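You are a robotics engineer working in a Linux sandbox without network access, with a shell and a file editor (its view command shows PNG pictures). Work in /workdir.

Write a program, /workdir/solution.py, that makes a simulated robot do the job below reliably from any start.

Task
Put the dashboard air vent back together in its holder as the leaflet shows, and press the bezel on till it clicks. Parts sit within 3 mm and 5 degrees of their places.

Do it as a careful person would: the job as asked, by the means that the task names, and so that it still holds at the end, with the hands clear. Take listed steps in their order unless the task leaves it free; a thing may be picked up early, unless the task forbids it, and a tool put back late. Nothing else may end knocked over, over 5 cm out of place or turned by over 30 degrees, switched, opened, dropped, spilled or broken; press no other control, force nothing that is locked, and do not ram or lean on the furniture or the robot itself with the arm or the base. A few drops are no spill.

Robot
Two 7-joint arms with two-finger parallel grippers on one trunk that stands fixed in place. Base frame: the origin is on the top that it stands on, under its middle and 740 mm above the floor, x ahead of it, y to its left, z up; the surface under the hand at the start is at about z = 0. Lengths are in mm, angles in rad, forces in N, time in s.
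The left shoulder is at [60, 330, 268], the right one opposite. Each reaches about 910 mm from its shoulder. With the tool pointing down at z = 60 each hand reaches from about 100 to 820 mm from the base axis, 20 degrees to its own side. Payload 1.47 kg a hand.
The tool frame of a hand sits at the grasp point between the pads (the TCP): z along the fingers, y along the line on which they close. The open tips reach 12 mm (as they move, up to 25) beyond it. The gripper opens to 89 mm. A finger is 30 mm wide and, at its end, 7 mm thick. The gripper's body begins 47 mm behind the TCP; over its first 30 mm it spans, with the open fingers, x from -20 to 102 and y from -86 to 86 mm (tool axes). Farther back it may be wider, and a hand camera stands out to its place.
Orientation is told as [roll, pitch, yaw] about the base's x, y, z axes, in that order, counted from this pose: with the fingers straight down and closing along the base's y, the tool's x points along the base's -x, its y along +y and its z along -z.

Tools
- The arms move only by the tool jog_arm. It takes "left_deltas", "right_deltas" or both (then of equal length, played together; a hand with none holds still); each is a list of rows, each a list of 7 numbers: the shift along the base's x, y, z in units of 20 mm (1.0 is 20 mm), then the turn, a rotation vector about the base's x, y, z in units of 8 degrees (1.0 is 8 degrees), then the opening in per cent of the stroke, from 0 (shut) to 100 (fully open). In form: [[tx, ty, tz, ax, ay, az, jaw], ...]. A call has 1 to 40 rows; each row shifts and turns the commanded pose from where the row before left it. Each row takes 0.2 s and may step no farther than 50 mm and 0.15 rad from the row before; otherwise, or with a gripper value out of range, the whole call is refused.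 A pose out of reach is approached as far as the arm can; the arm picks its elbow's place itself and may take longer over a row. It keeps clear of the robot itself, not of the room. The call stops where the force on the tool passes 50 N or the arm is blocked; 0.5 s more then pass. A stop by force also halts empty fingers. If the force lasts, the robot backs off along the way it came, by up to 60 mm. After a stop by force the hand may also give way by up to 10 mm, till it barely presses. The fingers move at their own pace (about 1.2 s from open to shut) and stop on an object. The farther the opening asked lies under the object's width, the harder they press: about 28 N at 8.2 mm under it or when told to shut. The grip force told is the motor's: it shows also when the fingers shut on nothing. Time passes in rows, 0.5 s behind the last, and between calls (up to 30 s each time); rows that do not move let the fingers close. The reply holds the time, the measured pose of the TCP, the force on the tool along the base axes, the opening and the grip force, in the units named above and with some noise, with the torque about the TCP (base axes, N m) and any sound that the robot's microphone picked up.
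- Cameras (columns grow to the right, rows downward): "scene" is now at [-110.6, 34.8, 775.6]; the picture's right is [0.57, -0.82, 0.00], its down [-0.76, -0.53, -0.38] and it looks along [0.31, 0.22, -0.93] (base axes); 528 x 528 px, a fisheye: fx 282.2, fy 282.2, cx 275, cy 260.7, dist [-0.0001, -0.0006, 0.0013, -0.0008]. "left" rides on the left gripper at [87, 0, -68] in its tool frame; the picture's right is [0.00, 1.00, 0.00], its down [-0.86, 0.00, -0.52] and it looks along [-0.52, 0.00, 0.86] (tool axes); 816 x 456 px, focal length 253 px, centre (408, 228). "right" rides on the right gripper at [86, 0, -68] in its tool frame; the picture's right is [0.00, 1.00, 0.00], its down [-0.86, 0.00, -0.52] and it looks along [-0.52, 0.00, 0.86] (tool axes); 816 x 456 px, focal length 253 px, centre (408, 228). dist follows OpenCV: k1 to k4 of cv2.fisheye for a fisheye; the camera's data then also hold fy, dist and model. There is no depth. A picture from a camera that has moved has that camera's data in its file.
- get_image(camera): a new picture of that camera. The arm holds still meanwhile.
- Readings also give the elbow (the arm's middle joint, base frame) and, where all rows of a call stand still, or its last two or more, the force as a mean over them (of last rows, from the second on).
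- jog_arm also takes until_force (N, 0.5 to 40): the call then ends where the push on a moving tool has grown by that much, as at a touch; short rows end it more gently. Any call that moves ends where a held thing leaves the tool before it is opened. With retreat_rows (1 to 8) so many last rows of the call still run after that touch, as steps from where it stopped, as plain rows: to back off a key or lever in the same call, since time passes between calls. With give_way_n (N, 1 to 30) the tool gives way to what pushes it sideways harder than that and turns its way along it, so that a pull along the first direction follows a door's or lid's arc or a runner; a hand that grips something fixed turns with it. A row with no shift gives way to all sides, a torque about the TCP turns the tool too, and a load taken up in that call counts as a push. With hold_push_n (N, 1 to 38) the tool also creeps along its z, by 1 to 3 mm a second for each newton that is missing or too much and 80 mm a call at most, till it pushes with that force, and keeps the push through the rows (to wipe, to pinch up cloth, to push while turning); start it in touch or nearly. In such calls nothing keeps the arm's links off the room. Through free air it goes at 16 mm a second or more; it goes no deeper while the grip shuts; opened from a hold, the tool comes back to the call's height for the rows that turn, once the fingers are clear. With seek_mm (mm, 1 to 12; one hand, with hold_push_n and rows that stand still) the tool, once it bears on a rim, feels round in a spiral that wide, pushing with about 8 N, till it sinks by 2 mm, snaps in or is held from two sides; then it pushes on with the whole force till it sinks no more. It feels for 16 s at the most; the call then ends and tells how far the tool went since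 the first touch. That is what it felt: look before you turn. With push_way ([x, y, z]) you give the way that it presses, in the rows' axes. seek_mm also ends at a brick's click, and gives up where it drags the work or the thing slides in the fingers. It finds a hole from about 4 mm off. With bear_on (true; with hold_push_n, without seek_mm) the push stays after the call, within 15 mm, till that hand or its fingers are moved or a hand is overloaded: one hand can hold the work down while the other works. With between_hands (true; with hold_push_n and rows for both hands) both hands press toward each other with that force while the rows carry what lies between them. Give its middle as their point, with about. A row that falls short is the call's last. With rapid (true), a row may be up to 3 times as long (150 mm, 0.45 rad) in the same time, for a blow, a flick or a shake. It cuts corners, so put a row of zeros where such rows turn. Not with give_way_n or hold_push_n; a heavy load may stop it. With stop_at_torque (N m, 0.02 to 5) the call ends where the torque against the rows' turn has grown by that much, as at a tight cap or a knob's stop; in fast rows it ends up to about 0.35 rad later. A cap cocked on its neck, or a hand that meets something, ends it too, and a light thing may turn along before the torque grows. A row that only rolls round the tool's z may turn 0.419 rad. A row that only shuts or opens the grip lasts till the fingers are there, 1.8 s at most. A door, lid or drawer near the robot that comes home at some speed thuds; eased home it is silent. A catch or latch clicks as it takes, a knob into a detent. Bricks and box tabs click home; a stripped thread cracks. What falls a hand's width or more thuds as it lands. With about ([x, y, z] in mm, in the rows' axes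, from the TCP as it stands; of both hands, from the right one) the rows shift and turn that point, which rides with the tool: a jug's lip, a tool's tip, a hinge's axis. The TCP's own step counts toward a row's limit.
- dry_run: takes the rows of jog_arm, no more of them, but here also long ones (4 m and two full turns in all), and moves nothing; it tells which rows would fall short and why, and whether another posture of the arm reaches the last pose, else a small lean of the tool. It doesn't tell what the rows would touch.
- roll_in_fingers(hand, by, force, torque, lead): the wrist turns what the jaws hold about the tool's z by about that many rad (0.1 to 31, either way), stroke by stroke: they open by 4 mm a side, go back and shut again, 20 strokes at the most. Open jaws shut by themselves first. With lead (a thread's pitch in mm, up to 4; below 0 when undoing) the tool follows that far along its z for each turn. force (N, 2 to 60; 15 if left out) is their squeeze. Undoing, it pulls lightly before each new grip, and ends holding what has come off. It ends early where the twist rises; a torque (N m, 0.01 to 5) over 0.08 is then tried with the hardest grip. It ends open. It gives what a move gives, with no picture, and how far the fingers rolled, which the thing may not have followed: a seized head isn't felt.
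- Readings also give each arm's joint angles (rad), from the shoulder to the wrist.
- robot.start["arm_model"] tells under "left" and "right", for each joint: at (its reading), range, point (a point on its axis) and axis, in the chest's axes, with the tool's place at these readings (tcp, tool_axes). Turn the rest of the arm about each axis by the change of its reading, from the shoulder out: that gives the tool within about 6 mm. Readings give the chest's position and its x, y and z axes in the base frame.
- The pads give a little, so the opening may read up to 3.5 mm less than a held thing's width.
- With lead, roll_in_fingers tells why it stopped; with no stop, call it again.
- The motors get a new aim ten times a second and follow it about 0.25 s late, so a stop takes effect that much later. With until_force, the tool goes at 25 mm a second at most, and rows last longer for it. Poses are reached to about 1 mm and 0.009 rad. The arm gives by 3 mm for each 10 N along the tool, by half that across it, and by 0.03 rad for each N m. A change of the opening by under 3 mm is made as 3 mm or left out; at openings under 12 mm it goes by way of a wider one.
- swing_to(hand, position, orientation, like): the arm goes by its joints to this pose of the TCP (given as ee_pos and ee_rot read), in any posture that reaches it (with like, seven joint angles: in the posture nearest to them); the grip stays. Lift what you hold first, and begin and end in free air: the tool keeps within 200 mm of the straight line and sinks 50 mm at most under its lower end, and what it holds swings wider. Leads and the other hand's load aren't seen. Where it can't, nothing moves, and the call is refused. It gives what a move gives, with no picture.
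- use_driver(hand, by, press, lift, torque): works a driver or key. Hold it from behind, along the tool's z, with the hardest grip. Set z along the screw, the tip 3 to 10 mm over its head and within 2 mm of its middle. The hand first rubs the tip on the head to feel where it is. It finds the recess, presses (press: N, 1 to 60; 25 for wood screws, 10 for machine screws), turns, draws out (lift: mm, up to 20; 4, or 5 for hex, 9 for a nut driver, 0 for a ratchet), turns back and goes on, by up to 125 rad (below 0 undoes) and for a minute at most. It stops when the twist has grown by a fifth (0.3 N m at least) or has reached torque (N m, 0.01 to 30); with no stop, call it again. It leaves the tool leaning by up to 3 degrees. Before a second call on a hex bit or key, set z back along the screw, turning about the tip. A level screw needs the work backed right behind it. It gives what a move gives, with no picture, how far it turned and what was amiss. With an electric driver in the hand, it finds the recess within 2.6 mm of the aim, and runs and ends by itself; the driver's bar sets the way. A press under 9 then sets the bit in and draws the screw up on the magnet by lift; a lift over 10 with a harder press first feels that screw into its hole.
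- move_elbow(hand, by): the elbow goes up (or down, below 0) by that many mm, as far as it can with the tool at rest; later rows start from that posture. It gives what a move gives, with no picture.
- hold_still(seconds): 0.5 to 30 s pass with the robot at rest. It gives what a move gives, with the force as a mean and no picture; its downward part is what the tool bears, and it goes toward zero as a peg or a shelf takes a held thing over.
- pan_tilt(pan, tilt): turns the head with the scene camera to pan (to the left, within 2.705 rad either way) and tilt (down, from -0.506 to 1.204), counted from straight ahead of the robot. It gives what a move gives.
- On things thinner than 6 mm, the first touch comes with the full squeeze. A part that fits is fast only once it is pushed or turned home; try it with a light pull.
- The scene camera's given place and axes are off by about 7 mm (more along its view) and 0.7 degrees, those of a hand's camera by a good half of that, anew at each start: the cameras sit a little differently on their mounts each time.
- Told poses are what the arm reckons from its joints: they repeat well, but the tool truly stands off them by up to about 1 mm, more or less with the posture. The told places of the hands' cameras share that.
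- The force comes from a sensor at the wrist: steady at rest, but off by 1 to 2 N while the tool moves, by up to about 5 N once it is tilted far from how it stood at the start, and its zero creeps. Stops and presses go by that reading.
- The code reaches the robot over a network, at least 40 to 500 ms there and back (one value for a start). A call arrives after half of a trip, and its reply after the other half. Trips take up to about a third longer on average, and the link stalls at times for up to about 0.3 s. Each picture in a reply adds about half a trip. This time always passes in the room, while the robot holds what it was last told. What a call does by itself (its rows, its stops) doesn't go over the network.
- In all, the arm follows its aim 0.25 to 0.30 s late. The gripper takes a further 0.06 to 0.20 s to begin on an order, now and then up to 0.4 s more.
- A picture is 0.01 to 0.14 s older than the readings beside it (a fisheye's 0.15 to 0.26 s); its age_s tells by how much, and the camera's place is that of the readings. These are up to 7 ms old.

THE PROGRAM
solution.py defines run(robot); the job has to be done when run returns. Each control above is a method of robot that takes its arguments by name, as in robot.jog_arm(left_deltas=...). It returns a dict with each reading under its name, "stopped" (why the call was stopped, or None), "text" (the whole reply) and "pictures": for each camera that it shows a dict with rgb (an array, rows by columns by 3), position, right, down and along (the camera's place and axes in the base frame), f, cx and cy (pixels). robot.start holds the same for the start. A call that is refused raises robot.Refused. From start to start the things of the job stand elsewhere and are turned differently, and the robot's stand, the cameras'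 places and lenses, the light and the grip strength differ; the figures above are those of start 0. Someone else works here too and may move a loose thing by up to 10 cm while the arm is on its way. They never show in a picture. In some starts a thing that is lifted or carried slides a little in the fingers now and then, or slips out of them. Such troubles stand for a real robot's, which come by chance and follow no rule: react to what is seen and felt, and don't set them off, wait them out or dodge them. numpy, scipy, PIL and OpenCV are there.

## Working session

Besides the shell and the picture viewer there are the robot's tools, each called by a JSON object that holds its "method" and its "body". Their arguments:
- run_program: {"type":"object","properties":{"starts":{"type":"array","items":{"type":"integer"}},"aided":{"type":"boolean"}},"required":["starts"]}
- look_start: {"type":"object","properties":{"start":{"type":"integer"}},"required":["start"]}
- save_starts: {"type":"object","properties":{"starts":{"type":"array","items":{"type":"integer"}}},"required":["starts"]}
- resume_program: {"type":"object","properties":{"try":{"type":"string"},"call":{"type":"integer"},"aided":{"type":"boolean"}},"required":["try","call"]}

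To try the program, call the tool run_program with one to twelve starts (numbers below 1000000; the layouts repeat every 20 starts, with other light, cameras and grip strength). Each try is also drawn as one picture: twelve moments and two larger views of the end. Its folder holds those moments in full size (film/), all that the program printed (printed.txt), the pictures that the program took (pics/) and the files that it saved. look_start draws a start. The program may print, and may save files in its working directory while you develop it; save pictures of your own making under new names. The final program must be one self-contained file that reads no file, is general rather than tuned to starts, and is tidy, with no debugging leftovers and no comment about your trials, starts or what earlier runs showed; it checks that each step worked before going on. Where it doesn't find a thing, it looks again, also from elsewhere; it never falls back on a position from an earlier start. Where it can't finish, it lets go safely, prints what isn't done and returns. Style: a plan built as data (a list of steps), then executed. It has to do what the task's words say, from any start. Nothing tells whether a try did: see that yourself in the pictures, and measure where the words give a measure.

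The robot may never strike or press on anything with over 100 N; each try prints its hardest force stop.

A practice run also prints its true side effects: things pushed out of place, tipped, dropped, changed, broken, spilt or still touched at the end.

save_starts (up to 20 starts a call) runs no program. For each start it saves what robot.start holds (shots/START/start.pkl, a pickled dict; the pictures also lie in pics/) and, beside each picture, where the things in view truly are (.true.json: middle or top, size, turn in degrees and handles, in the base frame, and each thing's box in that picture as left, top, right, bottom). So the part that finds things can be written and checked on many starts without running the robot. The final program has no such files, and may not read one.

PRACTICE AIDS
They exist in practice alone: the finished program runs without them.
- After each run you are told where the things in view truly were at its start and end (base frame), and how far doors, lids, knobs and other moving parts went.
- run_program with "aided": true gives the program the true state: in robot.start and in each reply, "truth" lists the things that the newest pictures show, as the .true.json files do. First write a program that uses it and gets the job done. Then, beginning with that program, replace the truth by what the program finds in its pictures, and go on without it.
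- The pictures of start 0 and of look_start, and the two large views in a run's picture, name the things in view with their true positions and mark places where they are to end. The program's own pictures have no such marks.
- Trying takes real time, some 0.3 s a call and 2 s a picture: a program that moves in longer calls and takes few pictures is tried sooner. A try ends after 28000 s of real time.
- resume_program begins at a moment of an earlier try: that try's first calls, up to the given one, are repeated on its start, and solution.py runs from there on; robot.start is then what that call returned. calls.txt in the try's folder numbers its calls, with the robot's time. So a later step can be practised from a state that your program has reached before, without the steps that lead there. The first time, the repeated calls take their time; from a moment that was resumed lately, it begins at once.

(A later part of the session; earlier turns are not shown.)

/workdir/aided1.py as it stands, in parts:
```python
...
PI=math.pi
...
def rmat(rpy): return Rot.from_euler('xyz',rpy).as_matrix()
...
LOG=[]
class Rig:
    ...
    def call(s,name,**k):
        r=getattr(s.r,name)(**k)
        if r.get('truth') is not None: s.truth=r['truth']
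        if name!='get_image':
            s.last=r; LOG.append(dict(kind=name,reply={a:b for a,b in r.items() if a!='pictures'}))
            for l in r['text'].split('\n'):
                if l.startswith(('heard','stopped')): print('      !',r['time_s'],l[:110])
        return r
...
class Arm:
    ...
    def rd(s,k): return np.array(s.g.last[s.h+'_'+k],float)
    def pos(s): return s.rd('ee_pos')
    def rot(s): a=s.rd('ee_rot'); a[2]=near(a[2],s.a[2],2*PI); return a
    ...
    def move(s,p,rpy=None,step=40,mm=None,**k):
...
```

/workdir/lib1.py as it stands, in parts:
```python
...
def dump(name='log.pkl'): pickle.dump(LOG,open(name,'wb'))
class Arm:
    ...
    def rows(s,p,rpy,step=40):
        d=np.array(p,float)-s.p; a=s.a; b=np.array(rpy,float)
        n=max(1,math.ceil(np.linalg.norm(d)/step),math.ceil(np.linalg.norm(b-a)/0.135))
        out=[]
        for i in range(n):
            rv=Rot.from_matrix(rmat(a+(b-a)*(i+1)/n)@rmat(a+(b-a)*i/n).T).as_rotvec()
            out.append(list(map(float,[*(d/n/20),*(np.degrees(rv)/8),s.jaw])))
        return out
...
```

{"method": "run_program", "body": {"starts": [17], "aided": true}}

```text
start 17: the program ran to its end; ended at 537 s after 310 calls; force stops 0; side effects: none; picture: runs/011_start17/film.png
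truly, at the start (base frame, mm): silver slat middle [208.0, 439.0, 15.0], turned -101.0 degrees; silver slat middle [252.0, 430.0, 15.0], turned -101.0 degrees; silver slat middle [296.0, 422.0, 15.0], turned -101.0 degrees; silver slat middle [192.0, 357.0, 15.0], turned -101.0 degrees; silver slat middle [236.0, 348.0, 15.0], turned -101.0 degrees; silver slat middle [280.0, 339.0, 15.0], turned -101.0 degrees; white vane middle [187.0, -76.0, 15.0], turned -90.0 degrees; white vane middle [227.0, -76.0, 15.0], turned -90.0 degrees; red thumb wheel middle [209.0, -194.0, 22.0], turned -90.0 degrees; black bezel middle [301.0, -110.0, 11.0], turned -90.0 degrees; air vent leaflet middle [550.0, 95.0, 133.0], turned -86.0 degrees; vent housing middle [250.0, 150.0, 51.0], turned -90.0 degrees; vent holder middle [250.0, 150.0, 19.0], turned -90.0 degrees; grey parts tray middle [255.0, -110.0, 7.0], turned -90.0 degrees; garage door section middle [826.0, 39.0, 427.0], turned to -0.0 degrees (shut 0.0, open 95.0)
truly, at the end (base frame, mm): silver slat middle [249.0, 216.0, 70.0], turned 180.0 degrees; silver slat middle [249.0, 196.0, 70.0], turned 180.0 degrees; silver slat middle [250.0, 175.0, 70.0], turned -180.0 degrees; silver slat middle [192.0, 357.0, 15.0], turned -101.0 degrees; silver slat middle [250.0, 133.0, 70.0], turned -180.0 degrees; silver slat middle [249.0, 112.0, 70.0], turned 180.0 degrees; white vane middle [238.0, 165.0, 46.0], turned -90.0 degrees; white vane middle [260.0, 165.0, 46.0], turned -90.0 degrees; red thumb wheel middle [249.0, 83.0, 74.0], turned -90.0 degrees; black bezel middle [249.0, 149.0, 84.0], turned -90.0 degrees; vent housing middle [249.0, 149.0, 51.0], turned -90.0 degrees; vent holder middle [250.0, 150.0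, 19.0], turned -90.0 degrees; blue parts tray middle [244.0, 389.0, 6.0], turned -101.0 degrees; grey parts tray middle [255.0, -110.0, 7.0], turned -90.0 degrees; air vent leaflet middle [550.0, 95.0, 133.0], turned -86.0 degrees
truly, parts that move: garage door section turns from 0 (shut) to 95 (open) degrees: -0 at the start, -0 to -0 on the way, -0 at the end
d): the force on the tool changed by as much as was asked; the commanded pose now l
   down -1.2 [  0.3   0.5 107.4] STOP F [0.2 0.2 0.5] [-0.03  0.03  0.02]
   held down [-0.37  0.43 33.4 ] tilt 5 yaw -90.0 w 12.1 27.6
   PUT wheel [ 0. -1. 74.] -90.0 15
BEZEL
   settle hover [[-1.7, 0.8, -0.4, 0.3, 0.2, -0.4], [-1.0, 0.3, 0.1, 0.2, 0.0, -0.4], [-0.1, 0.3, -0.2, 0.2, 0.2, 0.5]]
   at grip [-0.4 -0.3 -0.9] None
   held gripped [ 0.43  0.23 16.7 ] tilt 0 yaw -90.0 w 60.1 27.4
   held lifted [ 0.3   0.13 16.8 ] tilt 0 yaw -90.0 w 60.1 26.9
   settle above [[-1.9, 1.1, -0.5, 0.2, 0.0, 0.5], [-0.5, 0.7, 0.5, 0.2, 0.1, -0.4], [-0.5, 0.6, -0.1, 0.2, 0.0, -0.4], [-0.3, -0.2, -0.2, 0.2, 0.1, -0.4]]
   held above [ 0.82 -0.26 16.2 ] tilt 0 yaw -89.0 w 60.1 26.8
   settle mid [[0.5, 0.1, 0.0, 0.2, 0.0, -0.4], [0.3, 0.1, -0.2, 0.2, 0.0, 0.5]]
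   down 0 [  0.2   0.  104.7] None F [ 0.3  0.2 -0.1] [-0.04  0.05  0.01]
   held down [-0.   -0.17 16.7 ] tilt 0 yaw -90.0 w 60.1 26.9
   PUT bezel [ 0. -1. 85.] -90.0 0
   settle press [[-1.2, 2.0, 0.1, 0.2, 0.2, 0.5], [-1.1, 0.5, -0.2, 0.2, 0.2, -0.4], [-0.1, 0.0, 0.3, 0.2, 0.2, -0.4]]
      ! 515.3 stopped in row 6 (right hand): the force on the tool changed by as much as was asked; the commanded pose now l
   touch [249.5 151.5 115.7]
   push 8 [0. 0.] [249.8 152.  115.6] [ 0.    0.   -1.57] [ 0.  -1.3  8.3] [-0.14  0.13  0.02] 45.6
   push 12 [ 0.   -0.39] [250.7 152.7 115.7] [ 0.    0.   -1.57] [-0.1 -1.3 13.4] [-0.21  0.12  0.03] 41.0
   push 16 [-0.03 -0.39] [250.9 152.7 114. ] [ 0.    0.01 -1.57] [-0.5 -2.9 16. ] [-0.26  0.04  0.12] 47.6
   push 20 [-0.15 -0.87] [250.9 152.7 114.9] [-0.    0.01 -1.57] [-0.7 -2.7 19.7] [-0.32  0.06  0.04] 42.9
      ! 529.6 heard: snap
   push 24 [-0.21 -0.81] [251.1 152.3 114.1] [ 0.    0.01 -1.57] [-1.5 -5.  24.4] [-0.4   0.16  0.03] 43.3
      ! 531.3 stopped in row 3 (right hand): the held thing left the tool; the commanded pose is now the measured one
[(' slat', [249.0, 216.0, 70.0], 0), (' slat', [249.0, 196.0, 70.0], 0), (' slat', [250.0, 175.0, 70.0], 0), (' slat', [192.0, 357.0, 15.0], 0), (' slat', [250.0, 133.0, 70.0], 0), (' slat', [249.0, 112.0, 70.0], 0), (' vane', [238.0, 165.0, 46.0], 0), (' vane', [260.0, 165.0, 46.0], 0), ('wheel', [249.0, 83.0, 74.0], 15), ('bezel', [249.0, 149.0, 84.0], 0), ('using', [249.0, 149.0, 51.0], 0), ('older', [250.0, 150.0, 19.0], 0), (' tray', [244.0, 389.0, 6.0], 0), (' tray', [255.0, -110.0, 7.0], 0), ('aflet', [550.0, 95.0, 133.0], 0)]
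```

```bash
cd /workdir && sed -n '14,200p' runs/011_start17/printed.txt | cut -c1-190
```

```text
   at grip [ 0.  -0.3  0.5] None
   held gripped [ 0.25  0.12 26.  ] tilt 1 yaw -90.0 w 3.1 25.5
   held lifted [ 0.45 -0.28 25.9 ] tilt 1 yaw -90.0 w 3.1 25.3
   settle above [[-1.3, 1.4, 0.7, 0.0, 0.2, 0.0], [-0.8, 0.1, -0.5, -0.2, 0.2, 0.0], [-0.5, 0.4, 0.0, 0.0, 0.2, 0.0], [0.3, 0.0, 0.0, -0.2, 0.2, 0.0]]
   held above [ 0.04  0.26 21.  ] tilt 0 yaw -90.0 w 3.1 24.7
   settle mid [[-0.4, -0.1, 0.5, -0.2, 0.2, 0.0]]
   down 0 [  0.8   0.1 100.8] None F [-0.1 -0.3  0. ] [ 0.05 -0.02  0.02]
   held down [-0.06  0.2  20.8 ] tilt 0 yaw -90.0 w 3.1 24.5
   PUT vane [ 0.  0. 46.] -90.0 0
swing [-0.34 -0.48 -0.7   2.57  2.77 -0.98 -2.35]
SLAT 0 [280. 339.  15.]
   settle hover [[0.4, -0.1, -0.1, 0.4, -0.3, 0.2]]
   at grip [0.  0.  0.5] None
   held gripped [-0.1  -0.05 26.  ] tilt 0 yaw -101.0 w 3.1 24.9
   held lifted [ 0.   -0.07 25.7 ] tilt 0 yaw -101.0 w 3.1 25.2
   settle above [[0.1, 0.2, -0.8, 0.4, 0.0, -0.2]]
   held above [ 0.1 -0.6 25.8] tilt 0 yaw -180.0 w 3.1 24.3
   settle mid [[0.1, 0.1, -0.5, 0.4, 0.0, -0.2]]
   down 0 [ -0.1  -0.5 100.2] None F [ 0.2 -0.4 -0.4] [0.06 0.04 0.  ]
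   held down [ 0.1  0.1 26.2] tilt 0 yaw -180.0 w 3.1 24.5
   PUT slat [ 0.   0.5 70. ] 180.0 0
SLAT 1 [236. 348.  15.]
   settle hover [[-0.5, 0.0, -0.4, 0.2, 0.1, -0.4], [-0.2, 0.5, -0.5, 0.0, 0.1, -0.4], [-0.3, 0.3, -0.8, 0.0, 0.0, 0.5]]
   at grip [ 0.3 -0.2  0.3] None
   held gripped [ 0.14 -0.38 25.8 ] tilt 0 yaw -101.0 w 3.1 25.5
   held lifted [ 0.1  -0.07 25.2 ] tilt 0 yaw -101.0 w 3.1 25.1
   settle above [[-0.3, 0.2, -0.6, 0.0, -0.2, -0.2]]
   held above [-0.34 -0.7  22.6 ] tilt 0 yaw -180.0 w 3.1 24.6
   settle mid [[-0.4, 0.3, -1.6, 0.0, -0.2, -0.2], [0.7, 0.4, -0.3, 0.0, -0.2, -0.2], [-0.3, 0.0, 0.5, -0.2, -0.2, -0.2]]
   down 0 [ -0.8   0.3 101.1] None F [0.  0.2 0. ] [-0.02  0.03  0.01]
   held down [-0.25 -0.2  23.1 ] tilt 0 yaw -180.0 w 3.1 24.8
   PUT slat [ 1.   0.5 70. ] -180.0 0
SLAT 2 [192. 357.  15.]
   settle hover [[0.8, 1.0, -1.3, 0.2, -0.4, -0.4], [-0.5, 0.9, -0.7, -0.2, -0.4, -0.4], [-0.2, -0.3, -0.8, 0.4, 0.5, 0.1]]
      short left [192.15 357.95  38.7 ] [192.2 357.1  51.3] [-0.   -0.01 -1.77] [ 1.34 -0.87 -1.1   3.05  2.12 -0.92 -0.54]
   at grip [ 0.2  0.1 10.8] None
   held gripped [ 0.04 -0.07 36.3 ] tilt 0 yaw -101.0 w 0.0 22.9
      short left [192.15 357.95  66.  ] [192.  357.3  79.1] [-0.   -0.01 -1.77] [ 1.29 -0.96 -0.99  3.01  2.23 -1.04 -0.61]
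   held lifted [ 0.03  0.19 64.1 ] tilt 0 yaw -101.0 w 0.0 22.4
      short left [192.15 357.95 140.  ] [191.9 357.1 152.3] [-0.   -0.01 -1.77] [ 1.27 -1.1  -0.76  2.88  2.46 -1.29 -0.69]
      short left [249.  153.5 140. ] [249.  152.5 152.3] [ 0.    0.   -3.14] [ 2.43 -0.77 -1.22  2.47  2.34 -1.15 -1.4 ]
   LOST slat
[('silver slat', [208.0, 439.0, 15.0], -101.0, 0), ('silver slat', [252.0, 430.0, 15.0], -101.0, 0), ('silver slat', [296.0, 422.0, 15.0], -101.0, 0), ('silver slat', [192.0, 357.0, 15.0], -
      short left [250.  154.5 135. ] [250.8 153.2 148.3] [ 0.    0.   -1.57] [ 2.16 -0.32 -1.21  2.4   2.75 -0.9  -0.35]
SLAT 3 [296. 422.  15.]
      short left [250. 380. 160.] [250.5 379.5 173. ] [ 0.    0.   -1.57] [ 1.34 -1.01 -0.94  2.66  2.35 -1.33 -0.63]
      short left [296. 422. 130.] [296.6 421.5 143. ] [-0.01 -0.01 -1.77] [ 1.43 -1.06 -1.21  2.54  2.15 -1.34 -0.92]
      short left [296. 422.  66.] [296.5 420.6  78.7] [ 0.   -0.   -1.77] [ 1.48 -1.05 -1.4   2.63  1.98 -1.2  -0.83]
   settle hover [[-0.5, 1.4, -12.7, 0.0, 0.2, 0.3], [-0.3, 0.2, -6.7, 0.0, 0.2, 0.1], [-0.2, 0.2, -3.5, 0.0, 0.0, 0.1], [0.0, -0.1, -2.2, 0.0, 0.0, 0.1]]
      short left [295.5  422.9   26.85] [296.2 422.2  39.8] [ 0.   -0.   -1.76] [ 1.53 -1.04 -1.54  2.66  1.86 -1.11 -0.77]
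   at grip [ 0.2  0.2 -0.7] None
   held gripped [-0.19 -0.21 24.8 ] tilt 1 yaw -101.0 w 3.1 25.1
      short left [295.5 422.9  66. ] [295.8 422.4  79.1] [ 0.   -0.   -1.76] [ 1.47 -1.04 -1.4   2.63  1.99 -1.19 -0.84]
   held lifted [-0.3   0.27 25.1 ] tilt 0 yaw -101.0 w 3.1 25.0
      short left [295.5 422.9 140. ] [295.5 421.6 153.3] [ 0.   -0.   -1.77] [ 1.42 -1.06 -1.18  2.53  2.17 -1.36 -0.92]
      short left [249.  174.5 140. ] [249.5 173.8 152.8] [-0.    0.   -3.15] [ 2.4  -0.93 -1.16  2.54  2.25 -1.26 -1.32]
      short left [249.  174.5 124. ] [249.7 173.7 136.8] [ 0.    0.   -3.15] [ 2.42 -0.94 -1.2   2.57  2.21 -1.23 -1.29]
   settle above [[-0.7, 0.8, -12.8, 0.0, -0.3, 0.4], [-0.6, 0.4, -6.6, 0.0, -0.3, 0.2], [-0.6, 0.3, -3.3, -0.2, 0.5, -0.6], [0.3, 0.0, -1.8, 0.2, -0.3, 0.4]]
   held above [-0.78 -0.45 24.8 ] tilt 0 yaw 180.0 w 3.1 24.6
      short left [248.35 175.25 111.5 ] [248.5 174.4 124.5] [ 0.    0.   -3.15] [ 2.42 -0.93 -1.24  2.59  2.19 -1.19 -1.28]
   settle mid [[0.5, 0.1, -13.0, 0.0, -0.3, 0.4], [-0.3, 0.3, -6.7, 0.2, -0.3, 0.4], [-0.9, 0.0, -3.1, -0.1, 0.5, -0.5], [0.5, -0.2, -1.7, -0.1, 0.5, -0.5]]
      ! 272.3 stopped in row 6 (left hand): the force on the tool changed by as much as was asked; the commanded pose now li
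   down 0 [ -0.5  -0.1 107.6] STOP F [0.2 0.4 0.2] [-0.04  0.06  0.  ]
   held down [-0.37 -0.63 24.6 ] tilt 0 yaw -180.0 w 3.1 25.1
      short left [248.   175.45 124.  ] [248.4 174.7 131.4] [ 0.   -0.01 -3.14] [ 2.41 -0.93 -1.22  2.58  2.21 -1.2  -1.3 ]
      short left [249.8  175.25 111.5 ] [250.3 174.5 119.2] [ 0.   -0.   -3.14] [ 2.42 -0.92 -1.26  2.59  2.18 -1.17 -1.29]
   settle mid [[-0.1, 0.0, -7.7, -0.1, 0.3, -0.5], [-0.1, -0.1, -3.6, 0.2, -0.4, 0.4], [-0.1, -0.2, -1.9, 0.2, -0.4, 0.4], [-0.2, 0.0, -1.0, -0.2, 0.5, -0.6]]
      short left [249.65 175.1   92.9 ] [250.5 174.6 100.2] [ 0.   -0.01 -3.14] [ 2.44 -0.9  -1.32  2.61  2.14 -1.11 -1.27]
   down 1.2 [  0.3   0.1 100.2] None F [-0.1  0.2  0.1] [-0.02  0.    0.  ]
   held down [-0.38  0.55 24.2 ] tilt 0 yaw -180.0 w 3.1 24.7
      short left [249.65 175.1  135.  ] [250.1 174.6 142.4] [ 0.   -0.   -3.14] [ 2.4  -0.93 -1.19  2.56  2.24 -1.23 -1.31]
   PUT slat [ 1.  -0.5 70. ] -180.0 0
      short left [250.  175.5 135. ] [250.1 174.1 142. ] [ 0.    0.   -1.57] [ 2.15 -0.48 -1.17  2.48  2.59 -0.94 -0.19]
SLAT 4 [252. 430.  15.]
      short left [250. 380. 160.] [249.6 379.5 166.8] [ 0.   -0.   -1.57] [ 1.38 -1.08 -0.96  2.69  2.31 -1.36 -0.56]
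      short left [252. 430. 130.] [251.8 429.  137.3] [-0.   -0.   -1.76] [ 1.24 -1.1  -1.11  2.68  2.18 -1.33 -0.94]
      short left [252. 430.  66.] [251.5 429.1  72.9] [-0.    0.   -1.76] [ 1.29 -1.04 -1.33  2.77  1.99 -1.17 -0.86]
   settle hover [[0.5, 0.9, -6.9, 0.4, 0.0, -0.2], [-0.9, 0.7, -3.9, 0.2, 0.0, -0.2], [0.1, 0.8, -2.2, 0.2, 0.0, -0.2], [0.2, -0.2, -0.6, 0.2, 0.0, -0.2]]
      short left [251.85 431.2   33.4 ] [251.8 430.1  40.6] [-0.    0.   -1.76] [ 1.34 -1.01 -1.46  2.8   1.87 -1.09 -0.81]
   at grip [-0.2  0.1  0.1] None
   held gripped [-0.04  0.36 25.5 ] tilt 1 yaw -101.0 w 3.1 24.5
      short left [251.85 431.2   66.  ] [251.6 430.   73. ] [-0.    0.   -1.76] [ 1.28 -1.03 -1.33  2.77  1.99 -1.16 -0.87]
   held lifted [ 0.08  0.44 26.  ] tilt 1 yaw -101.0 w 3.1 24.7
      short left [251.85 431.2  140.  ] [251.3 429.7 147.6] [-0.    0.   -1.76] [ 1.23 -1.08 -1.08  2.67  2.21 -1.34 -0.96]
      short left [249.  195.5 140. ] [248.5 194.2 147.1] [ 0.    0.   -3.14] [ 2.29 -0.91 -1.13  2.59  2.27 -1.22 -1.38]
      short left [249.  195.5 124. ] [248.3 194.5 131.1] [ 0.    0.   -3.14] [ 2.29 -0.9  -1.17  2.62  2.24 -1.17 -1.36]
   settle above [[0.7, 1.0, -7.1, 0.0, -0.2, -0.4], [-0.4, -0.2, -3.7, 0.0, -0.2, 0.4], [0.4, 0.2, -2.0, -0.2, -0.2, 0.6], [0.1, 0.1, -1.1, -0.3, 0.5, -0.4]]
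   held above [ 0.23  0.32 26.1 ] tilt 1 yaw -180.0 w 3.1 25.2
      short left [249.45 196.1  111.5 ] [248.7 195.6 118.5] [ 0.   -0.01 -3.14] [ 2.3  -0.89 -1.22  2.63  2.22 -1.14 -1.37]
   settle mid [[0.3, -0.1, -7.0, -0.2, 0.5, -0.4], [0.0, 0.2, -4.0, 0.0, -0.4, -0.4], [-0.2, 0.4, -1.6, 0.0, -0.2, -0.4], [-0.1, 0.1, -1.1, -0.3, 0.5, 0.5]]
      short left [249.5  196.35  93.1 ] [249.4 195.4 100.8] [ 0.   -0.01 -3.15] [ 2.33 -0.87 -1.28  2.65  2.17 -1.09 -1.35]
   down 0 [  0.4  -0.1 100.8] None F [ 0.2 -0.2 -0.4] [0.03 0.05 0.01]
   held down [-0.27  0.35 25.8 ] tilt 0 yaw 180.0 w 3.1 25.2
      short left [249.5  196.35 135.  ] [249.  195.9 143.2] [ 0.   -0.01 -3.15] [ 2.28 -0.92 -1.14  2.6   2.27 -1.21 -1.4 ]
   PUT slat [ 0.  -0.5 70. ] 180.0 0
      short left [250.  196.5 135. ] [248.8 195.8 142.3] [ 0.    0.   -1.57] [ 1.96 -0.46 -1.06  2.52  2.63 -0.93 -0.29]
SLAT 5 [208. 439.  15.]
      short left [250. 380. 160.] [248.4 379.2 168.3] [ 0.   -0.   -1.57] [ 1.34 -1.03 -0.95  2.68  2.34 -1.32 -0.61]
      short left [208. 439. 130.] [206.8 437.7 137.7] [ 0.   -0.   -1.76] [ 1.03 -1.16 -1.01  2.8   2.23 -1.35 -1.03]
      short left [208. 439.  66.] [206.6 437.5  73.4] [ 0.   -0.   -1.76] [ 1.06 -1.09 -1.24  2.89  2.02 -1.18 -0.95]
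   settle hover [[1.4, 1.5, -7.4, 0.0, 0.4, -0.2], [0.7, 0.2, -4.2, 0.0, 0.2, -0.2], [0.0, -0.1, -2.3, 0.0, 0.2, -0.2], [-0.2, -0.1, -0.7, -0.2, 0.2, -0.2]]
      short left [209.05 439.8   32.85] [208.2 439.   40.7] [ 0.   -0.   -1.76] [ 1.12 -1.03 -1.39  2.92  1.88 -1.08 -0.89]
   at grip [0.2 0.  0.2] None
   held gripped [ 0.03 -0.15 25.8 ] tilt 0 yaw -101.0 w 3.1 25.3
      short left [209.05 439.8   66.  ] [207.7 438.7  74.2] [ 0.   -0.   -1.76] [ 1.06 -1.09 -1.24  2.89  2.02 -1.18 -0.96]
   held lifted [ 0.4   0.19 25.2 ] tilt 0 yaw -101.0 w 3.1 25.2
      short left [209.05 439.8  140.  ] [207.8 438.8 148.8] [ 0.   -0.   -1.76] [ 1.03 -1.16 -0.98  2.77  2.26 -1.38 -1.04]
      short left [249.  216.5 140. ] [247.3 214.8 148.1] [ 0.    0.   -3.14] [ 2.15 -0.88 -1.08  2.62  2.32 -1.19 -1.49]
      short left [249.  216.5 124. ] [248.  215.5 132. ] [ 0.   -0.   -3.14] [ 2.16 -0.86 -1.13  2.65  2.29 -1.14 -1.48]
   settle above [[1.0, 1.0, -8.0, -0.2, 0.1, 0.2], [1.5, 0.1, -4.3, -0.4, 0.1, 0.2], [0.0, 0.4, -1.7, -0.4, 0.1, 0.2], [-0.1, 0.5, -1.2, 0.5, 0.3, 0.2]]
   held above [-0.02  0.13 26.2 ] tilt 0 yaw 180.0 w 3.1 25.4
      short left [250.15 217.75 111.5 ] [248.6 216.9 119.9] [-0.01 -0.   -3.14] [ 2.17 -0.84 -1.17  2.66  2.26 -1.1  -1.47]
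   settle mid [[0.4, -0.4, -8.4, 0.5, 0.3, 0.2], [0.3, 0.0, -3.7, 0.5, 0.3, 0.2], [-0.4, 0.4, -2.5, 0.2, 0.2, -0.4], [-0.2, -0.7, -1.0, 0.2, 0.2, -0.4]]
      short left [250.3  217.75  92.2 ] [249.1 217.1 101. ] [-0.   -0.   -3.14] [ 2.19 -0.81 -1.23  2.69  2.22 -1.04 -1.45]
   down 0 [  0.1   0.6 101. ] None F [-0.1  0.1 -0.4] [-0.01  0.01  0.01]
   held down [-0.05  0.15 26.  ] tilt 0 yaw -180.0 w 3.1 25.2
      short left [250.3  217.75 135.  ] [248.6 216.9 142.9] [ 0.    0.   -3.14] [ 2.14 -0.88 -1.09  2.63  2.31 -1.17 -1.48]
   PUT slat [ 0.  -0.5 70. ] -180.0 0
      short left [250.  217.5 135. ] [249.  216.5 143.2] [ 0.    0.   -1.57] [ 1.77 -0.46 -0.96  2.56  2.66 -0.92 -0.39]
      short left [270. 430. 200.] [269.3 428.6 207.5] [ 0.    0.   -1.57] [ 1.24 -1.   -0.98  2.49  2.35 -1.42 -0.87]
WHEEL
   settle hover [[-0.5, 1.1, -0.1, 0.2, -0.2, -0.0], [-0.7, 0.5, -0.5, 0.4, -0.4, -0.0], [-0.5, 0.2, -0.2, 0.1, 0.3, 0.2], [-0.1, 0.2, 0.1, 0.1, 0.3, 0.2]]
   at grip [ 0.2 -0.3  0.2] None
   held gripped [-0.01 -0.27 31.2 ] tilt 5 yaw -90.0 w 12.1 27.4
   held lifted [-0.61  0.23 30.9 ] tilt 5 yaw -90.0 w 12.1 27.6
   settle above [[-1.0, 0.8, 0.1, 0.1, -0.2, -0.0], [-0.7, 0.1, -0.2, 0.3, -0.2, -0.0], [-0.7, 0.2, -0.3, 0.3, -0.2, -0.0], [-0.7, 0.3, 0.0, 0.3, -0.2, -0.0]]
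   held above [-0.77 -0.2  33.  ] tilt 5 yaw -90.0 w 12.1 27.9
   settle mid [[0.2, -0.4, 0.6, 0.1, -0.2, -0.0]]
      ! 435.1 stopped in row 4 (right hand): the force on the tool changed by as much as was asked; the commanded pose now l
   down 0 [  0.5   0.8 116.7] STOP F [ 0.5 -0.3  0.7] [0.01 0.02 0.01]
   held down [-0.57 -0.1  32.7 ] tilt 5 yaw -90.0 w 12.1 27.8
   settle mid [[-0.1, 0.6, 0.0, 0.3, -0.2, -0.0], [0.2, 0.2, 0.3, 0.1, -0.2, -0.0]]
      ! 442.8 stopped in row 4 (right hand): the force on the tool changed by as much as was asked; the commanded pose now l
   down 1.2 [  0.4   0.1 116.9] STOP F [1.7 0.5 0.5] [-0.04  0.05  0.01]
   held down [-0.53 -0.6  32.9 ] tilt 5 yaw -90.0 w 12.1 27.7
   settle mid [[-0.7, 0.8, 0.3, 0.1, -0.2, -0.0], [0.1, 0.6, 0.1, 0.0, 0.7, 0.2], [0.1, 0.1, 0.2, 0.4, -0.2, 0.2]]
      ! 453.9 stopped in row 8 (right hand): the force on the tool changed by as much as was asked; the commanded pose now l
   down -1.2 [  0.3   0.5 107.4] STOP F [0.2 0.2 0.5] [-0.03  0.03  0.02]
   held down [-0.37  0.43 33.4 ] tilt 5 yaw -90.0 w 12.1 27.6
   PUT wheel [ 0. -1. 74.] -90.0 15
BEZEL
   settle hover [[-1.7, 0.8, -0.4, 0.3, 0.2, -0.4], [-1.0, 0.3, 0.1, 0.2, 0.0, -0.4], [-0.1, 0.3, -0.2, 0.2, 0.2, 0.5]]
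   at grip [-0.4 -0.3 -0.9] None
   held gripped [ 0.43  0.23 16.7 ] tilt 0 yaw -90.0 w 60.1 27.4
   held lifted [ 0.3   0.13 16.8 ] tilt 0 yaw -90.0 w 60.1 26.9
   settle above [[-1.9, 1.1, -0.5, 0.2, 0.0, 0.5], [-0.5, 0.7, 0.5, 0.2, 0.1, -0.4], [-0.5, 0.6, -0.1, 0.2, 0.0, -0.4], [-0.3, -0.2, -0.2, 0.2, 0.1, -0.4]]
   held above [ 0.82 -0.26 16.2 ] tilt 0 yaw -89.0 w 60.1 26.8
   settle mid [[0.5, 0.1, 0.0, 0.2, 0.0, -0.4], [0.3, 0.1, -0.2, 0.2, 0.0, 0.5]]
   down 0 [  0.2   0.  104.7] None F [ 0.3  0.2 -0.1] [-0.04  0.05  0.01]
   held down [-0.   -0.17 16.7 ] tilt 0 yaw -90.0 w 60.1 26.9
   PUT bezel [ 0. -1. 85.] -90.0 0
   settle press [[-1.2, 2.0, 0.1, 0.2, 0.2, 0.5], [-1.1, 0.5, -0.2, 0.2, 0.2, -0.4], [-0.1, 0.0, 0.3, 0.2, 0.2, -0.4]]
      ! 515.3 stopped in row 6 (right hand): the force on the tool changed by as much as was asked; the commanded pose now l
   touch [249.5 151.5 115.7]
   push 8 [0. 0.] [249.8 152.  115.6] [ 0.    0.   -1.57] [ 0.  -1.3  8.3] [-0.14  0.13  0.02] 45.6
   push 12 [ 0.   -0.39] [250.7 152.7 115.7] [ 0.    0.   -1.57] [-0.1 -1.3 13.4] [-0.21  0.12  0.03] 41.0
   push 16 [-0.03 -0.39] [250.9 152.7 114. ] [ 0.    0.01 -1.57] [-0.5 -2.9 16. ] [-0.26  0.04  0.12] 47.6
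   push 20 [-0.15 -0.87] [250.9 152.7 114.9] [-0.    0.01 -1.57] [-0.7 -2.7 19.7] [-0.32  0.06  0.04] 42.9
      ! 529.6 heard: snap
   push 24 [-0.21 -0.81] [251.1 152.3 114.1] [ 0.    0.01 -1.57] [-1.5 -5.  24.4] [-0.4   0.16  0.03] 43.3
      ! 531.3 stopped in row 3 (right hand): the held thing left the tool; the commanded pose is now the measured one
[(' slat', [249.0, 216.0, 70.0], 0), (' slat', [249.0, 196.0, 70.0], 0), (' slat', [250.0, 175.0, 70.0], 0), (' slat', [192.0, 357.0, 15.0], 0), (' slat', [250.0, 133.0, 70.0], 0), (' slat',
```

```bash
cd /workdir && python3 - <<'EOF'
import pickle,numpy as np
np.set_printoptions(precision=3,suppress=True,linewidth=200)
L=pickle.load(open('runs/011_start17/log.pkl','rb'))
for i,e in enumerate(L):
    if not 62<i<160: continue
    if e['kind']=='pic': print(i+1,'pic',e['tag']); continue
    r=e['reply']; x=[l for l in r['text'].split('\n') if not l.startswith(('left_','right','chest','head','time','left joints'))]
    print(i+1,r['time_s'],r['left_ee_pos'],r['left_ee_rot'][2],r['left_joint angles'],r['left_elbow'],x)
EOF
sed -n 64,70p runs/011_start17/calls.txt; ls -la --time-style=full-iso runs/011_start17 | head
```

```text
64 117.1 [249.1, 379.2, 199.8] -1.573 [-0.005, -0.396, -0.178, 2.506, 3.056, -1.023, -1.698] [-5.1, 339.0, 557.9] []
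65 pic survey
66 120.3 [250.0, 149.4, 130.4] -1.571 [1.719, -0.072, -0.915, 2.393, 3.054, -0.794, -0.703] [100.1, 313.3, 562.9] []
67 pic cal
68 123.3 [239.9, 149.2, 130.2] -2.358 [1.796, -0.122, -0.935, 2.424, 3.0, -0.791, -1.395] [102.0, 324.9, 563.1] []
69 pic cal
70 126.2 [224.3, 149.6, 130.1] 3.134 [1.997, -0.225, -1.03, 2.47, 2.873, -0.806, -1.983] [117.0, 347.0, 559.9] []
71 pic cal
72 130.3 [249.6, 380.6, 160.6] -1.567 [0.948, -0.616, -0.841, 2.621, 2.615, -1.025, -1.066] [10.1, 467.0, 526.9] []
73 pic tray
74 132.6 [280.5, 338.6, 129.7] -1.766 [1.225, -0.421, -1.009, 2.571, 2.665, -0.866, -1.183] [70.0, 433.9, 547.0] []
75 pic over slat
76 134.8 [279.6, 339.1, 66.1] -1.765 [1.553, -0.284, -1.398, 2.63, 2.642, -0.625, -1.185] [110.1, 405.0, 552.1] []
77 pic hover slat
78 138.3 [280.0, 339.0, 41.0] -1.765 [1.817, -0.279, -1.66, 2.649, 2.573, -0.539, -1.108] [132.2, 399.9, 548.0] []
79 140.1 [280.1, 339.0, 41.0] -1.765 [1.817, -0.279, -1.66, 2.651, 2.573, -0.539, -1.108] [131.0, 399.7, 547.9] []
80 141.8 [280.1, 338.9, 66.7] -1.765 [1.555, -0.309, -1.386, 2.635, 2.609, -0.635, -1.143] [110.0, 410.8, 550.0] []
81 pic lifted slat
82 144.3 [279.8, 338.7, 140.9] -1.765 [1.26, -0.494, -1.0, 2.567, 2.616, -0.93, -1.11] [67.0, 452.0, 539.0] []
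83 147.4 [248.6, 112.1, 140.5] -3.141 [2.59, -0.349, -1.506, 2.314, 2.69, -0.908, -1.763] [169.9, 336.0, 544.2] []
84 148.9 [248.9, 112.3, 124.8] -3.14 [2.662, -0.358, -1.581, 2.335, 2.662, -0.866, -1.733] [175.9, 331.1, 541.7] []
85 pic above slat
86 151.8 [248.9, 112.4, 112.0] -3.14 [2.723, -0.372, -1.642, 2.351, 2.628, -0.834, -1.703] [182.0, 327.1, 540.1] []
87 154.5 [248.9, 112.0, 100.2] -3.14 [2.772, -0.407, -1.681, 2.368, 2.569, -0.817, -1.641] [192.1, 325.1, 534.9] []
88 156.2 [249.0, 112.0, 100.6] -3.14 [2.77, -0.407, -1.677, 2.368, 2.569, -0.817, -1.641] [192.1, 325.1, 534.9] []
89 158.2 [249.2, 112.5, 136.0] -3.14 [2.611, -0.401, -1.503, 2.328, 2.625, -0.915, -1.689] [182.0, 341.0, 538.9] []
90 pic put slat
91 162.2 [250.3, 112.0, 135.5] -1.571 [2.609, -0.307, -1.56, 2.313, 2.735, -0.874, -0.251] [162.0, 328.9, 548.2] []
92 pic check slat
93 165.3 [249.6, 380.1, 161.0] -1.574 [1.342, -1.026, -0.97, 2.695, 2.321, -1.307, -0.609] [48.9, 569.1, 445.0] []
94 pic tray
95 167.3 [236.2, 347.5, 130.6] -1.761 [1.457, -1.0, -0.983, 2.803, 2.295, -1.208, -0.604] [77.0, 564.1, 451.0] []
96 pic over slat
97 169.4 [236.5, 348.0, 66.4] -1.759 [1.525, -0.885, -1.211, 2.892, 2.1, -0.991, -0.515] [98.9, 547.0, 468.1] []
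98 171.2 [236.2, 347.5, 66.5] -1.759 [1.524, -0.881, -1.206, 2.896, 2.101, -0.988, -0.513] [99.0, 546.0, 469.1] []
99 173.0 [236.3, 347.7, 66.8] -1.768 [1.522, -0.883, -1.204, 2.894, 2.101, -0.99, -0.522] [99.0, 546.0, 469.1] []
100 pic hover slat
101 176.5 [236.3, 347.8, 40.8] -1.768 [1.59, -0.817, -1.323, 2.922, 2.0, -0.89, -0.454] [114.9, 534.1, 478.0] []
102 178.3 [236.3, 347.8, 40.8] -1.768 [1.588, -0.817, -1.323, 2.923, 2.0, -0.89, -0.454] [114.9, 534.1, 478.0] []
103 179.9 [236.0, 347.9, 67.2] -1.768 [1.518, -0.883, -1.201, 2.896, 2.103, -0.99, -0.525] [97.9, 547.0, 469.0] []
104 pic lifted slat
105 182.1 [235.9, 347.7, 141.5] -1.768 [1.452, -1.014, -0.951, 2.782, 2.323, -1.243, -0.625] [74.9, 565.9, 449.0] []
106 185.3 [248.8, 131.4, 140.3] -3.142 [2.59, -0.852, -1.295, 2.45, 2.243, -1.183, -1.274] [266.0, 397.0, 472.0] []
107 186.8 [249.3, 132.3, 124.6] -3.14 [2.608, -0.859, -1.337, 2.477, 2.203, -1.152, -1.246] [270.0, 395.0, 469.1] []
108 pic above slat
109 189.8 [249.4, 132.2, 113.1] -3.14 [2.623, -0.852, -1.374, 2.492, 2.178, -1.121, -1.234] [271.0, 391.1, 469.0] []
110 191.5 [248.3, 132.1, 111.8] -3.14 [2.625, -0.85, -1.375, 2.496, 2.178, -1.117, -1.23] [270.8, 390.1, 468.9] []
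111 193.3 [249.3, 132.5, 111.0] -3.14 [2.625, -0.85, -1.377, 2.496, 2.176, -1.115, -1.234] [271.1, 391.1, 469.1] []
112 195.7 [248.2, 132.8, 101.1] -3.14 [2.639, -0.845, -1.408, 2.51, 2.155, -1.087, -1.218] [271.9, 387.0, 468.9] []
113 197.4 [248.2, 132.9, 101.1] -3.14 [2.639, -0.845, -1.408, 2.51, 2.155, -1.087, -1.218] [271.9, 387.0, 468.9] []
114 199.4 [248.4, 133.1, 136.0] -3.14 [2.588, -0.855, -1.3, 2.464, 2.231, -1.175, -1.264] [266.9, 397.9, 471.0] []
115 pic put slat
116 203.5 [249.9, 132.9, 136.0] -1.566 [2.44, -0.387, -1.395, 2.379, 2.651, -0.899, -0.185] [170.9, 356.2, 543.0] []
117 pic check slat
118 206.7 [249.4, 379.7, 161.0] -1.569 [1.384, -1.07, -0.981, 2.697, 2.3, -1.346, -0.562] [58.1, 576.9, 433.9] []
119 pic tray
120 208.8 [191.1, 356.7, 131.2] -1.761 [1.346, -1.152, -0.826, 2.944, 2.361, -1.292, -0.564] [41.0, 585.1, 420.0] []
121 pic over slat
122 210.9 [191.2, 356.0, 67.3] -1.759 [1.384, -1.028, -1.065, 3.049, 2.122, -1.079, -0.468] [61.1, 572.0, 440.9] []
123 212.8 [192.5, 356.1, 66.7] -1.759 [1.382, -1.025, -1.066, 3.049, 2.119, -1.073, -0.469] [60.9, 571.9, 442.1] []
124 214.6 [192.2, 357.3, 66.8] -1.764 [1.372, -1.033, -1.079, 3.042, 2.119, -1.079, -0.496] [58.1, 572.9, 439.1] []
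125 pic hover slat
126 218.0 [192.2, 357.1, 51.3] -1.766 [1.34, -0.873, -1.101, 3.046, 2.115, -0.916, -0.536] [58.0, 544.1, 474.9] []
127 219.6 [192.2, 357.1, 51.3] -1.766 [1.342, -0.873, -1.101, 3.046, 2.115, -0.916, -0.536] [58.0, 544.1, 474.9] []
128 221.2 [192.0, 357.3, 79.1] -1.766 [1.292, -0.963, -0.988, 3.011, 2.229, -1.037, -0.606] [40.2, 556.9, 458.9] []
129 pic lifted slat
130 223.4 [191.9, 357.1, 152.3] -1.766 [1.267, -1.098, -0.761, 2.878, 2.456, -1.292, -0.688] [22.0, 572.9, 434.9] []
131 226.7 [249.0, 152.5, 152.3] -3.142 [2.433, -0.77, -1.216, 2.47, 2.342, -1.145, -1.403] [236.9, 417.1, 491.0] []
132 pic lost
133 230.8 [250.8, 153.2, 148.3] -1.571 [2.162, -0.323, -1.206, 2.4, 2.752, -0.902, -0.347] [142.9, 365.1, 552.0] []
134 pic check slat
135 233.7 [250.5, 379.5, 173.0] -1.574 [1.339, -1.012, -0.944, 2.663, 2.354, -1.328, -0.63] [48.0, 566.1, 448.9] []
136 pic tray
137 235.8 [296.6, 421.5, 143.0] -1.766 [1.428, -1.058, -1.213, 2.539, 2.155, -1.337, -0.918] [72.9, 581.2, 428.0] []
138 pic over slat
139 237.9 [296.5, 420.6, 78.7] -1.766 [1.478, -1.049, -1.403, 2.63, 1.981, -1.197, -0.833] [89.1, 582.8, 422.0] []
140 239.7 [296.3, 421.8, 72.7] -1.764 [1.482, -1.045, -1.424, 2.637, 1.963, -1.182, -0.827] [89.1, 582.8, 422.0] []
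141 241.5 [296.2, 421.8, 69.5] -1.764 [1.485, -1.044, -1.435, 2.641, 1.953, -1.173, -0.822] [90.9, 583.0, 422.0] []
142 243.2 [296.0, 422.1, 68.2] -1.764 [1.485, -1.04, -1.44, 2.642, 1.95, -1.169, -0.822] [90.9, 583.0, 422.0] []
143 pic hover slat
144 246.9 [296.2, 422.2, 39.8] -1.764 [1.529, -1.038, -1.545, 2.663, 1.857, -1.114, -0.773] [102.0, 583.9, 417.9] []
145 248.5 [296.2, 422.2, 39.8] -1.764 [1.529, -1.037, -1.545, 2.663, 1.857, -1.112, -0.773] [102.0, 583.9, 417.9] []
146 250.3 [295.8, 422.4, 79.1] -1.764 [1.468, -1.038, -1.401, 2.632, 1.986, -1.189, -0.841] [85.9, 582.0, 424.0] []
147 pic lifted slat
148 252.6 [295.5, 421.6, 153.3] -1.766 [1.417, -1.065, -1.175, 2.534, 2.173, -1.363, -0.916] [70.2, 580.9, 428.2] []
149 255.8 [249.5, 173.8, 152.8] 3.136 [2.402, -0.934, -1.159, 2.543, 2.251, -1.257, -1.319] [257.0, 445.0, 458.9] []
150 257.2 [249.7, 173.7, 136.8] 3.138 [2.417, -0.937, -1.204, 2.569, 2.21, -1.225, -1.293] [261.0, 442.0, 456.8] []
151 259.0 [249.6, 174.1, 130.6] 3.14 [2.419, -0.934, -1.22, 2.581, 2.197, -1.206, -1.288] [261.2, 440.9, 456.9] []
152 260.9 [249.6, 174.2, 127.3] -3.136 [2.421, -0.935, -1.234, 2.58, 2.196, -1.199, -1.286] [262.0, 442.1, 456.1] []
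153 262.8 [248.7, 174.5, 125.8] 3.138 [2.423, -0.927, -1.234, 2.59, 2.189, -1.192, -1.283] [260.9, 440.1, 458.1] []
154 pic above slat
155 264.7 [248.5, 174.4, 124.5] 3.138 [2.424, -0.927, -1.236, 2.59, 2.187, -1.189, -1.283] [260.9, 440.1, 458.1] []
156 266.4 [249.3, 174.2, 118.2] 3.138 [2.429, -0.922, -1.258, 2.597, 2.171, -1.171, -1.278] [262.1, 438.1, 458.0] []
157 268.2 [249.9, 174.5, 114.6] -3.137 [2.431, -0.922, -1.272, 2.597, 2.168, -1.162, -1.276] [263.0, 438.1, 456.9] []
158 270.1 [248.5, 174.7, 113.2] -3.137 [2.431, -0.92, -1.274, 2.602, 2.166, -1.155, -1.272] [261.8, 438.1, 458.2] []
159 272.3 [248.5, 174.4, 107.6] -3.137 [2.438, -0.913, -1.293, 2.609, 2.154, -1.14, -1.267] [263.0, 436.1, 458.1] ["stopped in row 6 (left hand): the force on the tool changed by as much as was asked; the commanded pose now lies on the row's line, as far along as the tool got"]
160 pic stuck slat
64 117.1 s jog_arm
65 117.6 s get_image
66 120.3 s jog_arm
67 120.9 s get_image
68 123.3 s jog_arm
69 123.8 s get_image
70 126.2 s jog_arm
total 2548
drwxr-xr-x  4 agent agent    4096 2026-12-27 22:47:32.616967586 +0000 .
drwxr-xr-x 12 agent agent    4096 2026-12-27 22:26:02.884913187 +0000 ..
-rw-r--r--  1 agent agent    6191 1970-01-01 00:00:00.000000000 +0000 calls.txt
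drwxr-xr-x  2 agent agent    4096 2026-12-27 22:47:32.512967582 +0000 film
-rw-r--r--  1 agent agent 1321817 1970-01-01 00:00:00.000000000 +0000 film.png
-rw-r--r--  1 agent agent 1230274 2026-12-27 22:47:11.192966682 +0000 log.pkl
drwxr-xr-x  2 agent agent    4096 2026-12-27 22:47:11.175816850 +0000 pics
-rw-r--r--  1 agent agent   15600 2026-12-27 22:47:11.184966682 +0000 printed.txt
-rw-r--r--  1 agent agent    9283 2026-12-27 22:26:02.890609523 +0000 solution.py
```

```bash
cd /workdir && for d in runs/00[3-9]_start0 runs/01*; do a=$(stat -c %Y $d/solution.py); b=$(stat -c %Y $d/printed.txt); c=$(stat -c %Y $d); echo $d real $((b-a)) +$((c-b)) calls $(wc -l < $d/calls.txt) pics $(grep -c get_image $d/calls.txt) last $(tail -1 $d/calls.txt); done; ls -la --time-style=full-iso runs/011_start17/pics | head -20; uptime; nproc; ps aux --sort=-%cpu | head -5
```

```text
runs/003_start0 real 6 +7 calls 3 pics 1 last 3 2.9 s get_image
runs/004_start0 real 40 +9 calls 29 pics 14 last 29 21.7 s get_image
runs/005_start0 real 143 +9 calls 103 pics 39 last 103 78.6 s dry_run
runs/006_start0 real 115 +15 calls 75 pics 5 last 75 60.2 s get_image
runs/007_start0 real 116 +12 calls 34 pics 14 last 34 41.0 s get_image
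runs/008_start0 real 690 +18 calls 142 pics 17 last 142 248.6 s get_image
runs/009_start0 real 779 +21 calls 136 pics 15 last 136 246.2 s get_image
runs/010_start17 real 338 +15 calls 65 pics 18 last 65 113.8 s jog_arm
runs/011_start17 real 1269 +21 calls 310 pics 81 last 310 537.1 s get_image
total 39396
drwxr-xr-x 2 agent agent   4096 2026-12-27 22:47:11.175816850 +0000 .
drwxr-xr-x 4 agent agent   4096 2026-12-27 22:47:32.616967586 +0000 ..
-rw-r--r-- 1 agent agent    192 1970-01-01 00:00:00.000000000 +0000 000_left.json
-rw-r--r-- 1 agent agent 547470 1970-01-01 00:00:00.000000000 +0000 000_left.png
-rw-r--r-- 1 agent agent    192 1970-01-01 00:00:00.000000000 +0000 000_right.json
-rw-r--r-- 1 agent agent 504358 1970-01-01 00:00:00.000000000 +0000 000_right.png
-rw-r--r-- 1 agent agent    270 1970-01-01 00:00:00.000000000 +0000 000_scene.json
-rw-r--r-- 1 agent agent 458739 1970-01-01 00:00:00.000000000 +0000 000_scene.png
-rw-r--r-- 1 agent agent    192 1970-01-01 00:00:00.000000000 +0000 002_right.json
-rw-r--r-- 1 agent agent 505157 1970-01-01 00:00:00.000000000 +0000 002_right.png
-rw-r--r-- 1 agent agent    192 1970-01-01 00:00:00.000000000 +0000 004_right.json
-rw-r--r-- 1 agent agent 500805 1970-01-01 00:00:00.000000000 +0000 004_right.png
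-rw-r--r-- 1 agent agent    194 1970-01-01 00:00:00.000000000 +0000 007_right.json
-rw-r--r-- 1 agent agent 511403 1970-01-01 00:00:00.000000000 +0000 007_right.png
-rw-r--r-- 1 agent agent    197 1970-01-01 00:00:00.000000000 +0000 010_right.json
-rw-r--r-- 1 agent agent 499376 1970-01-01 00:00:00.000000000 +0000 010_right.png
-rw-r--r-- 1 agent agent    188 1970-01-01 00:00:00.000000000 +0000 012_right.json
-rw-r--r-- 1 agent agent 541072 1970-01-01 00:00:00.000000000 +0000 012_right.png
-rw-r--r-- 1 agent agent    194 1970-01-01 00:00:00.000000000 +0000 015_right.json
 23:06:00 up  1:59,  0 users,  load average: 0.00, 0.00, 0.00
2
USER       PID %CPU %MEM    VSZ   RSS TTY      STAT START   TIME COMMAND
agent     2235  8.3  0.0   5632  2832 ?        S    23:06   0:00 bash /dev/fd/3
root         1  0.2  0.3  64920 12904 ?        S<Ll 21:06   0:15 /process_api --firecracker-init --addr 0.0.0.0:2024 --max-ws-buffer-size 32768 --block-local-connections --log-vsock-port 5002 --control-vsock-port 5001 --listen-vsock-port 2024 --tcp-readiness-only --auth-required
root         9  0.0  0.0      0     0 ?        I    21:06   0:00 [kworker/0:0-events]
```

```bash
cd /workdir && sed '/^def run(robot):/,$d' aided1.py > base1.py && cat base1.py > solution.py && cat >> solution.py <<'EOF'
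def run(robot):
  try:
    g=Rig(robot); A=Arm(g,'right'); B=Arm(g,'left')
    def say(w): print(w,g.last['time_s'],B.pos(),B.rot(),B.rd('joint angles'),B.rd('elbow'),[l for l in g.last['text'].split('\n') if not l.startswith(('left_','right','chest','head','time','left joints'))])
    def dry(p,rpy):
        d=np.array(p,float)-B.p; a=B.a; b=np.array(rpy,float); n=20; rows=[]
        for i in range(n):
            rv=Rot.from_matrix(rmat(a+(b-a)*(i+1)/n)@rmat(a+(b-a)*i/n).T).as_rotvec()
            rows.append(list(map(float,[*(d/n/20),*(np.degrees(rv)/8),B.jaw])))
        print('  dry',p,rpy,robot.dry_run(left_deltas=rows)['text'])
    A.move([300,-200,250])
    B.move([167,715,220],0,mm=13)
    g.call('swing_to',hand='left',position=[113.5,523,170],orientation=[0,0,-PI/2],like=[-0.4,-0.45,-0.66,2.56,2.81,-0.97,-2.39]); B.p=np.array([113.5,523,170]); B.a=np.array([0,0,-PI/2]); say('swing')
    B.move([230,450,160]); B.move([250,130,140],-PI); say('housing'); B.move([250,380,160],-PI/2); say('tray')
    B.move([192,357,130],-1.763); say('over')
    for p in ([192,357,40],[185,345,40],[175,357,40]): dry(p,[0,0,-1.763])
    g.call('move_elbow',hand='left',by=150); say('elbow up')
    for p in ([192,357,40],[185,345,40],[175,357,40],[190,335,40],[165,380,40]): dry(p,[0,0,-1.763])
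    for p in ([192,357,40],[185,345,40],[190,335,40]): dry(p,[0,0,-1.4])
    B.move([192,357,66]); say('hover'); B.move([192,357,40],step=5); say('grip')
    B.move([192,357,130])
    g.call('swing_to',hand='left',position=[250,150,140],orientation=[0,0,-PI],like=[1.8,-0.12,-0.9,2.4,3.0,-0.8,-2.2]); B.p=np.array([250,150,140.]); B.a=np.array([0,0,-PI]); say('swing housing')
    g.call('swing_to',hand='left',position=[192,357,130],orientation=[0,0,-1.763],like=[0.3,-0.6,-0.4,2.8,2.9,-0.9,-1.7]); B.p=np.array([192,357,130.]); B.a=np.array([0,0,-1.763]); say('swing tray')
    for p in ([192,357,40],[185,345,40],[175,357,40],[190,335,40],[165,380,40]): dry(p,[0,0,-1.763])
    B.move([192,357,40],step=10); say('grip')
  finally: pickle.dump(LOG,open('log.pkl','wb'))
EOF
```

```text
(no output)
```

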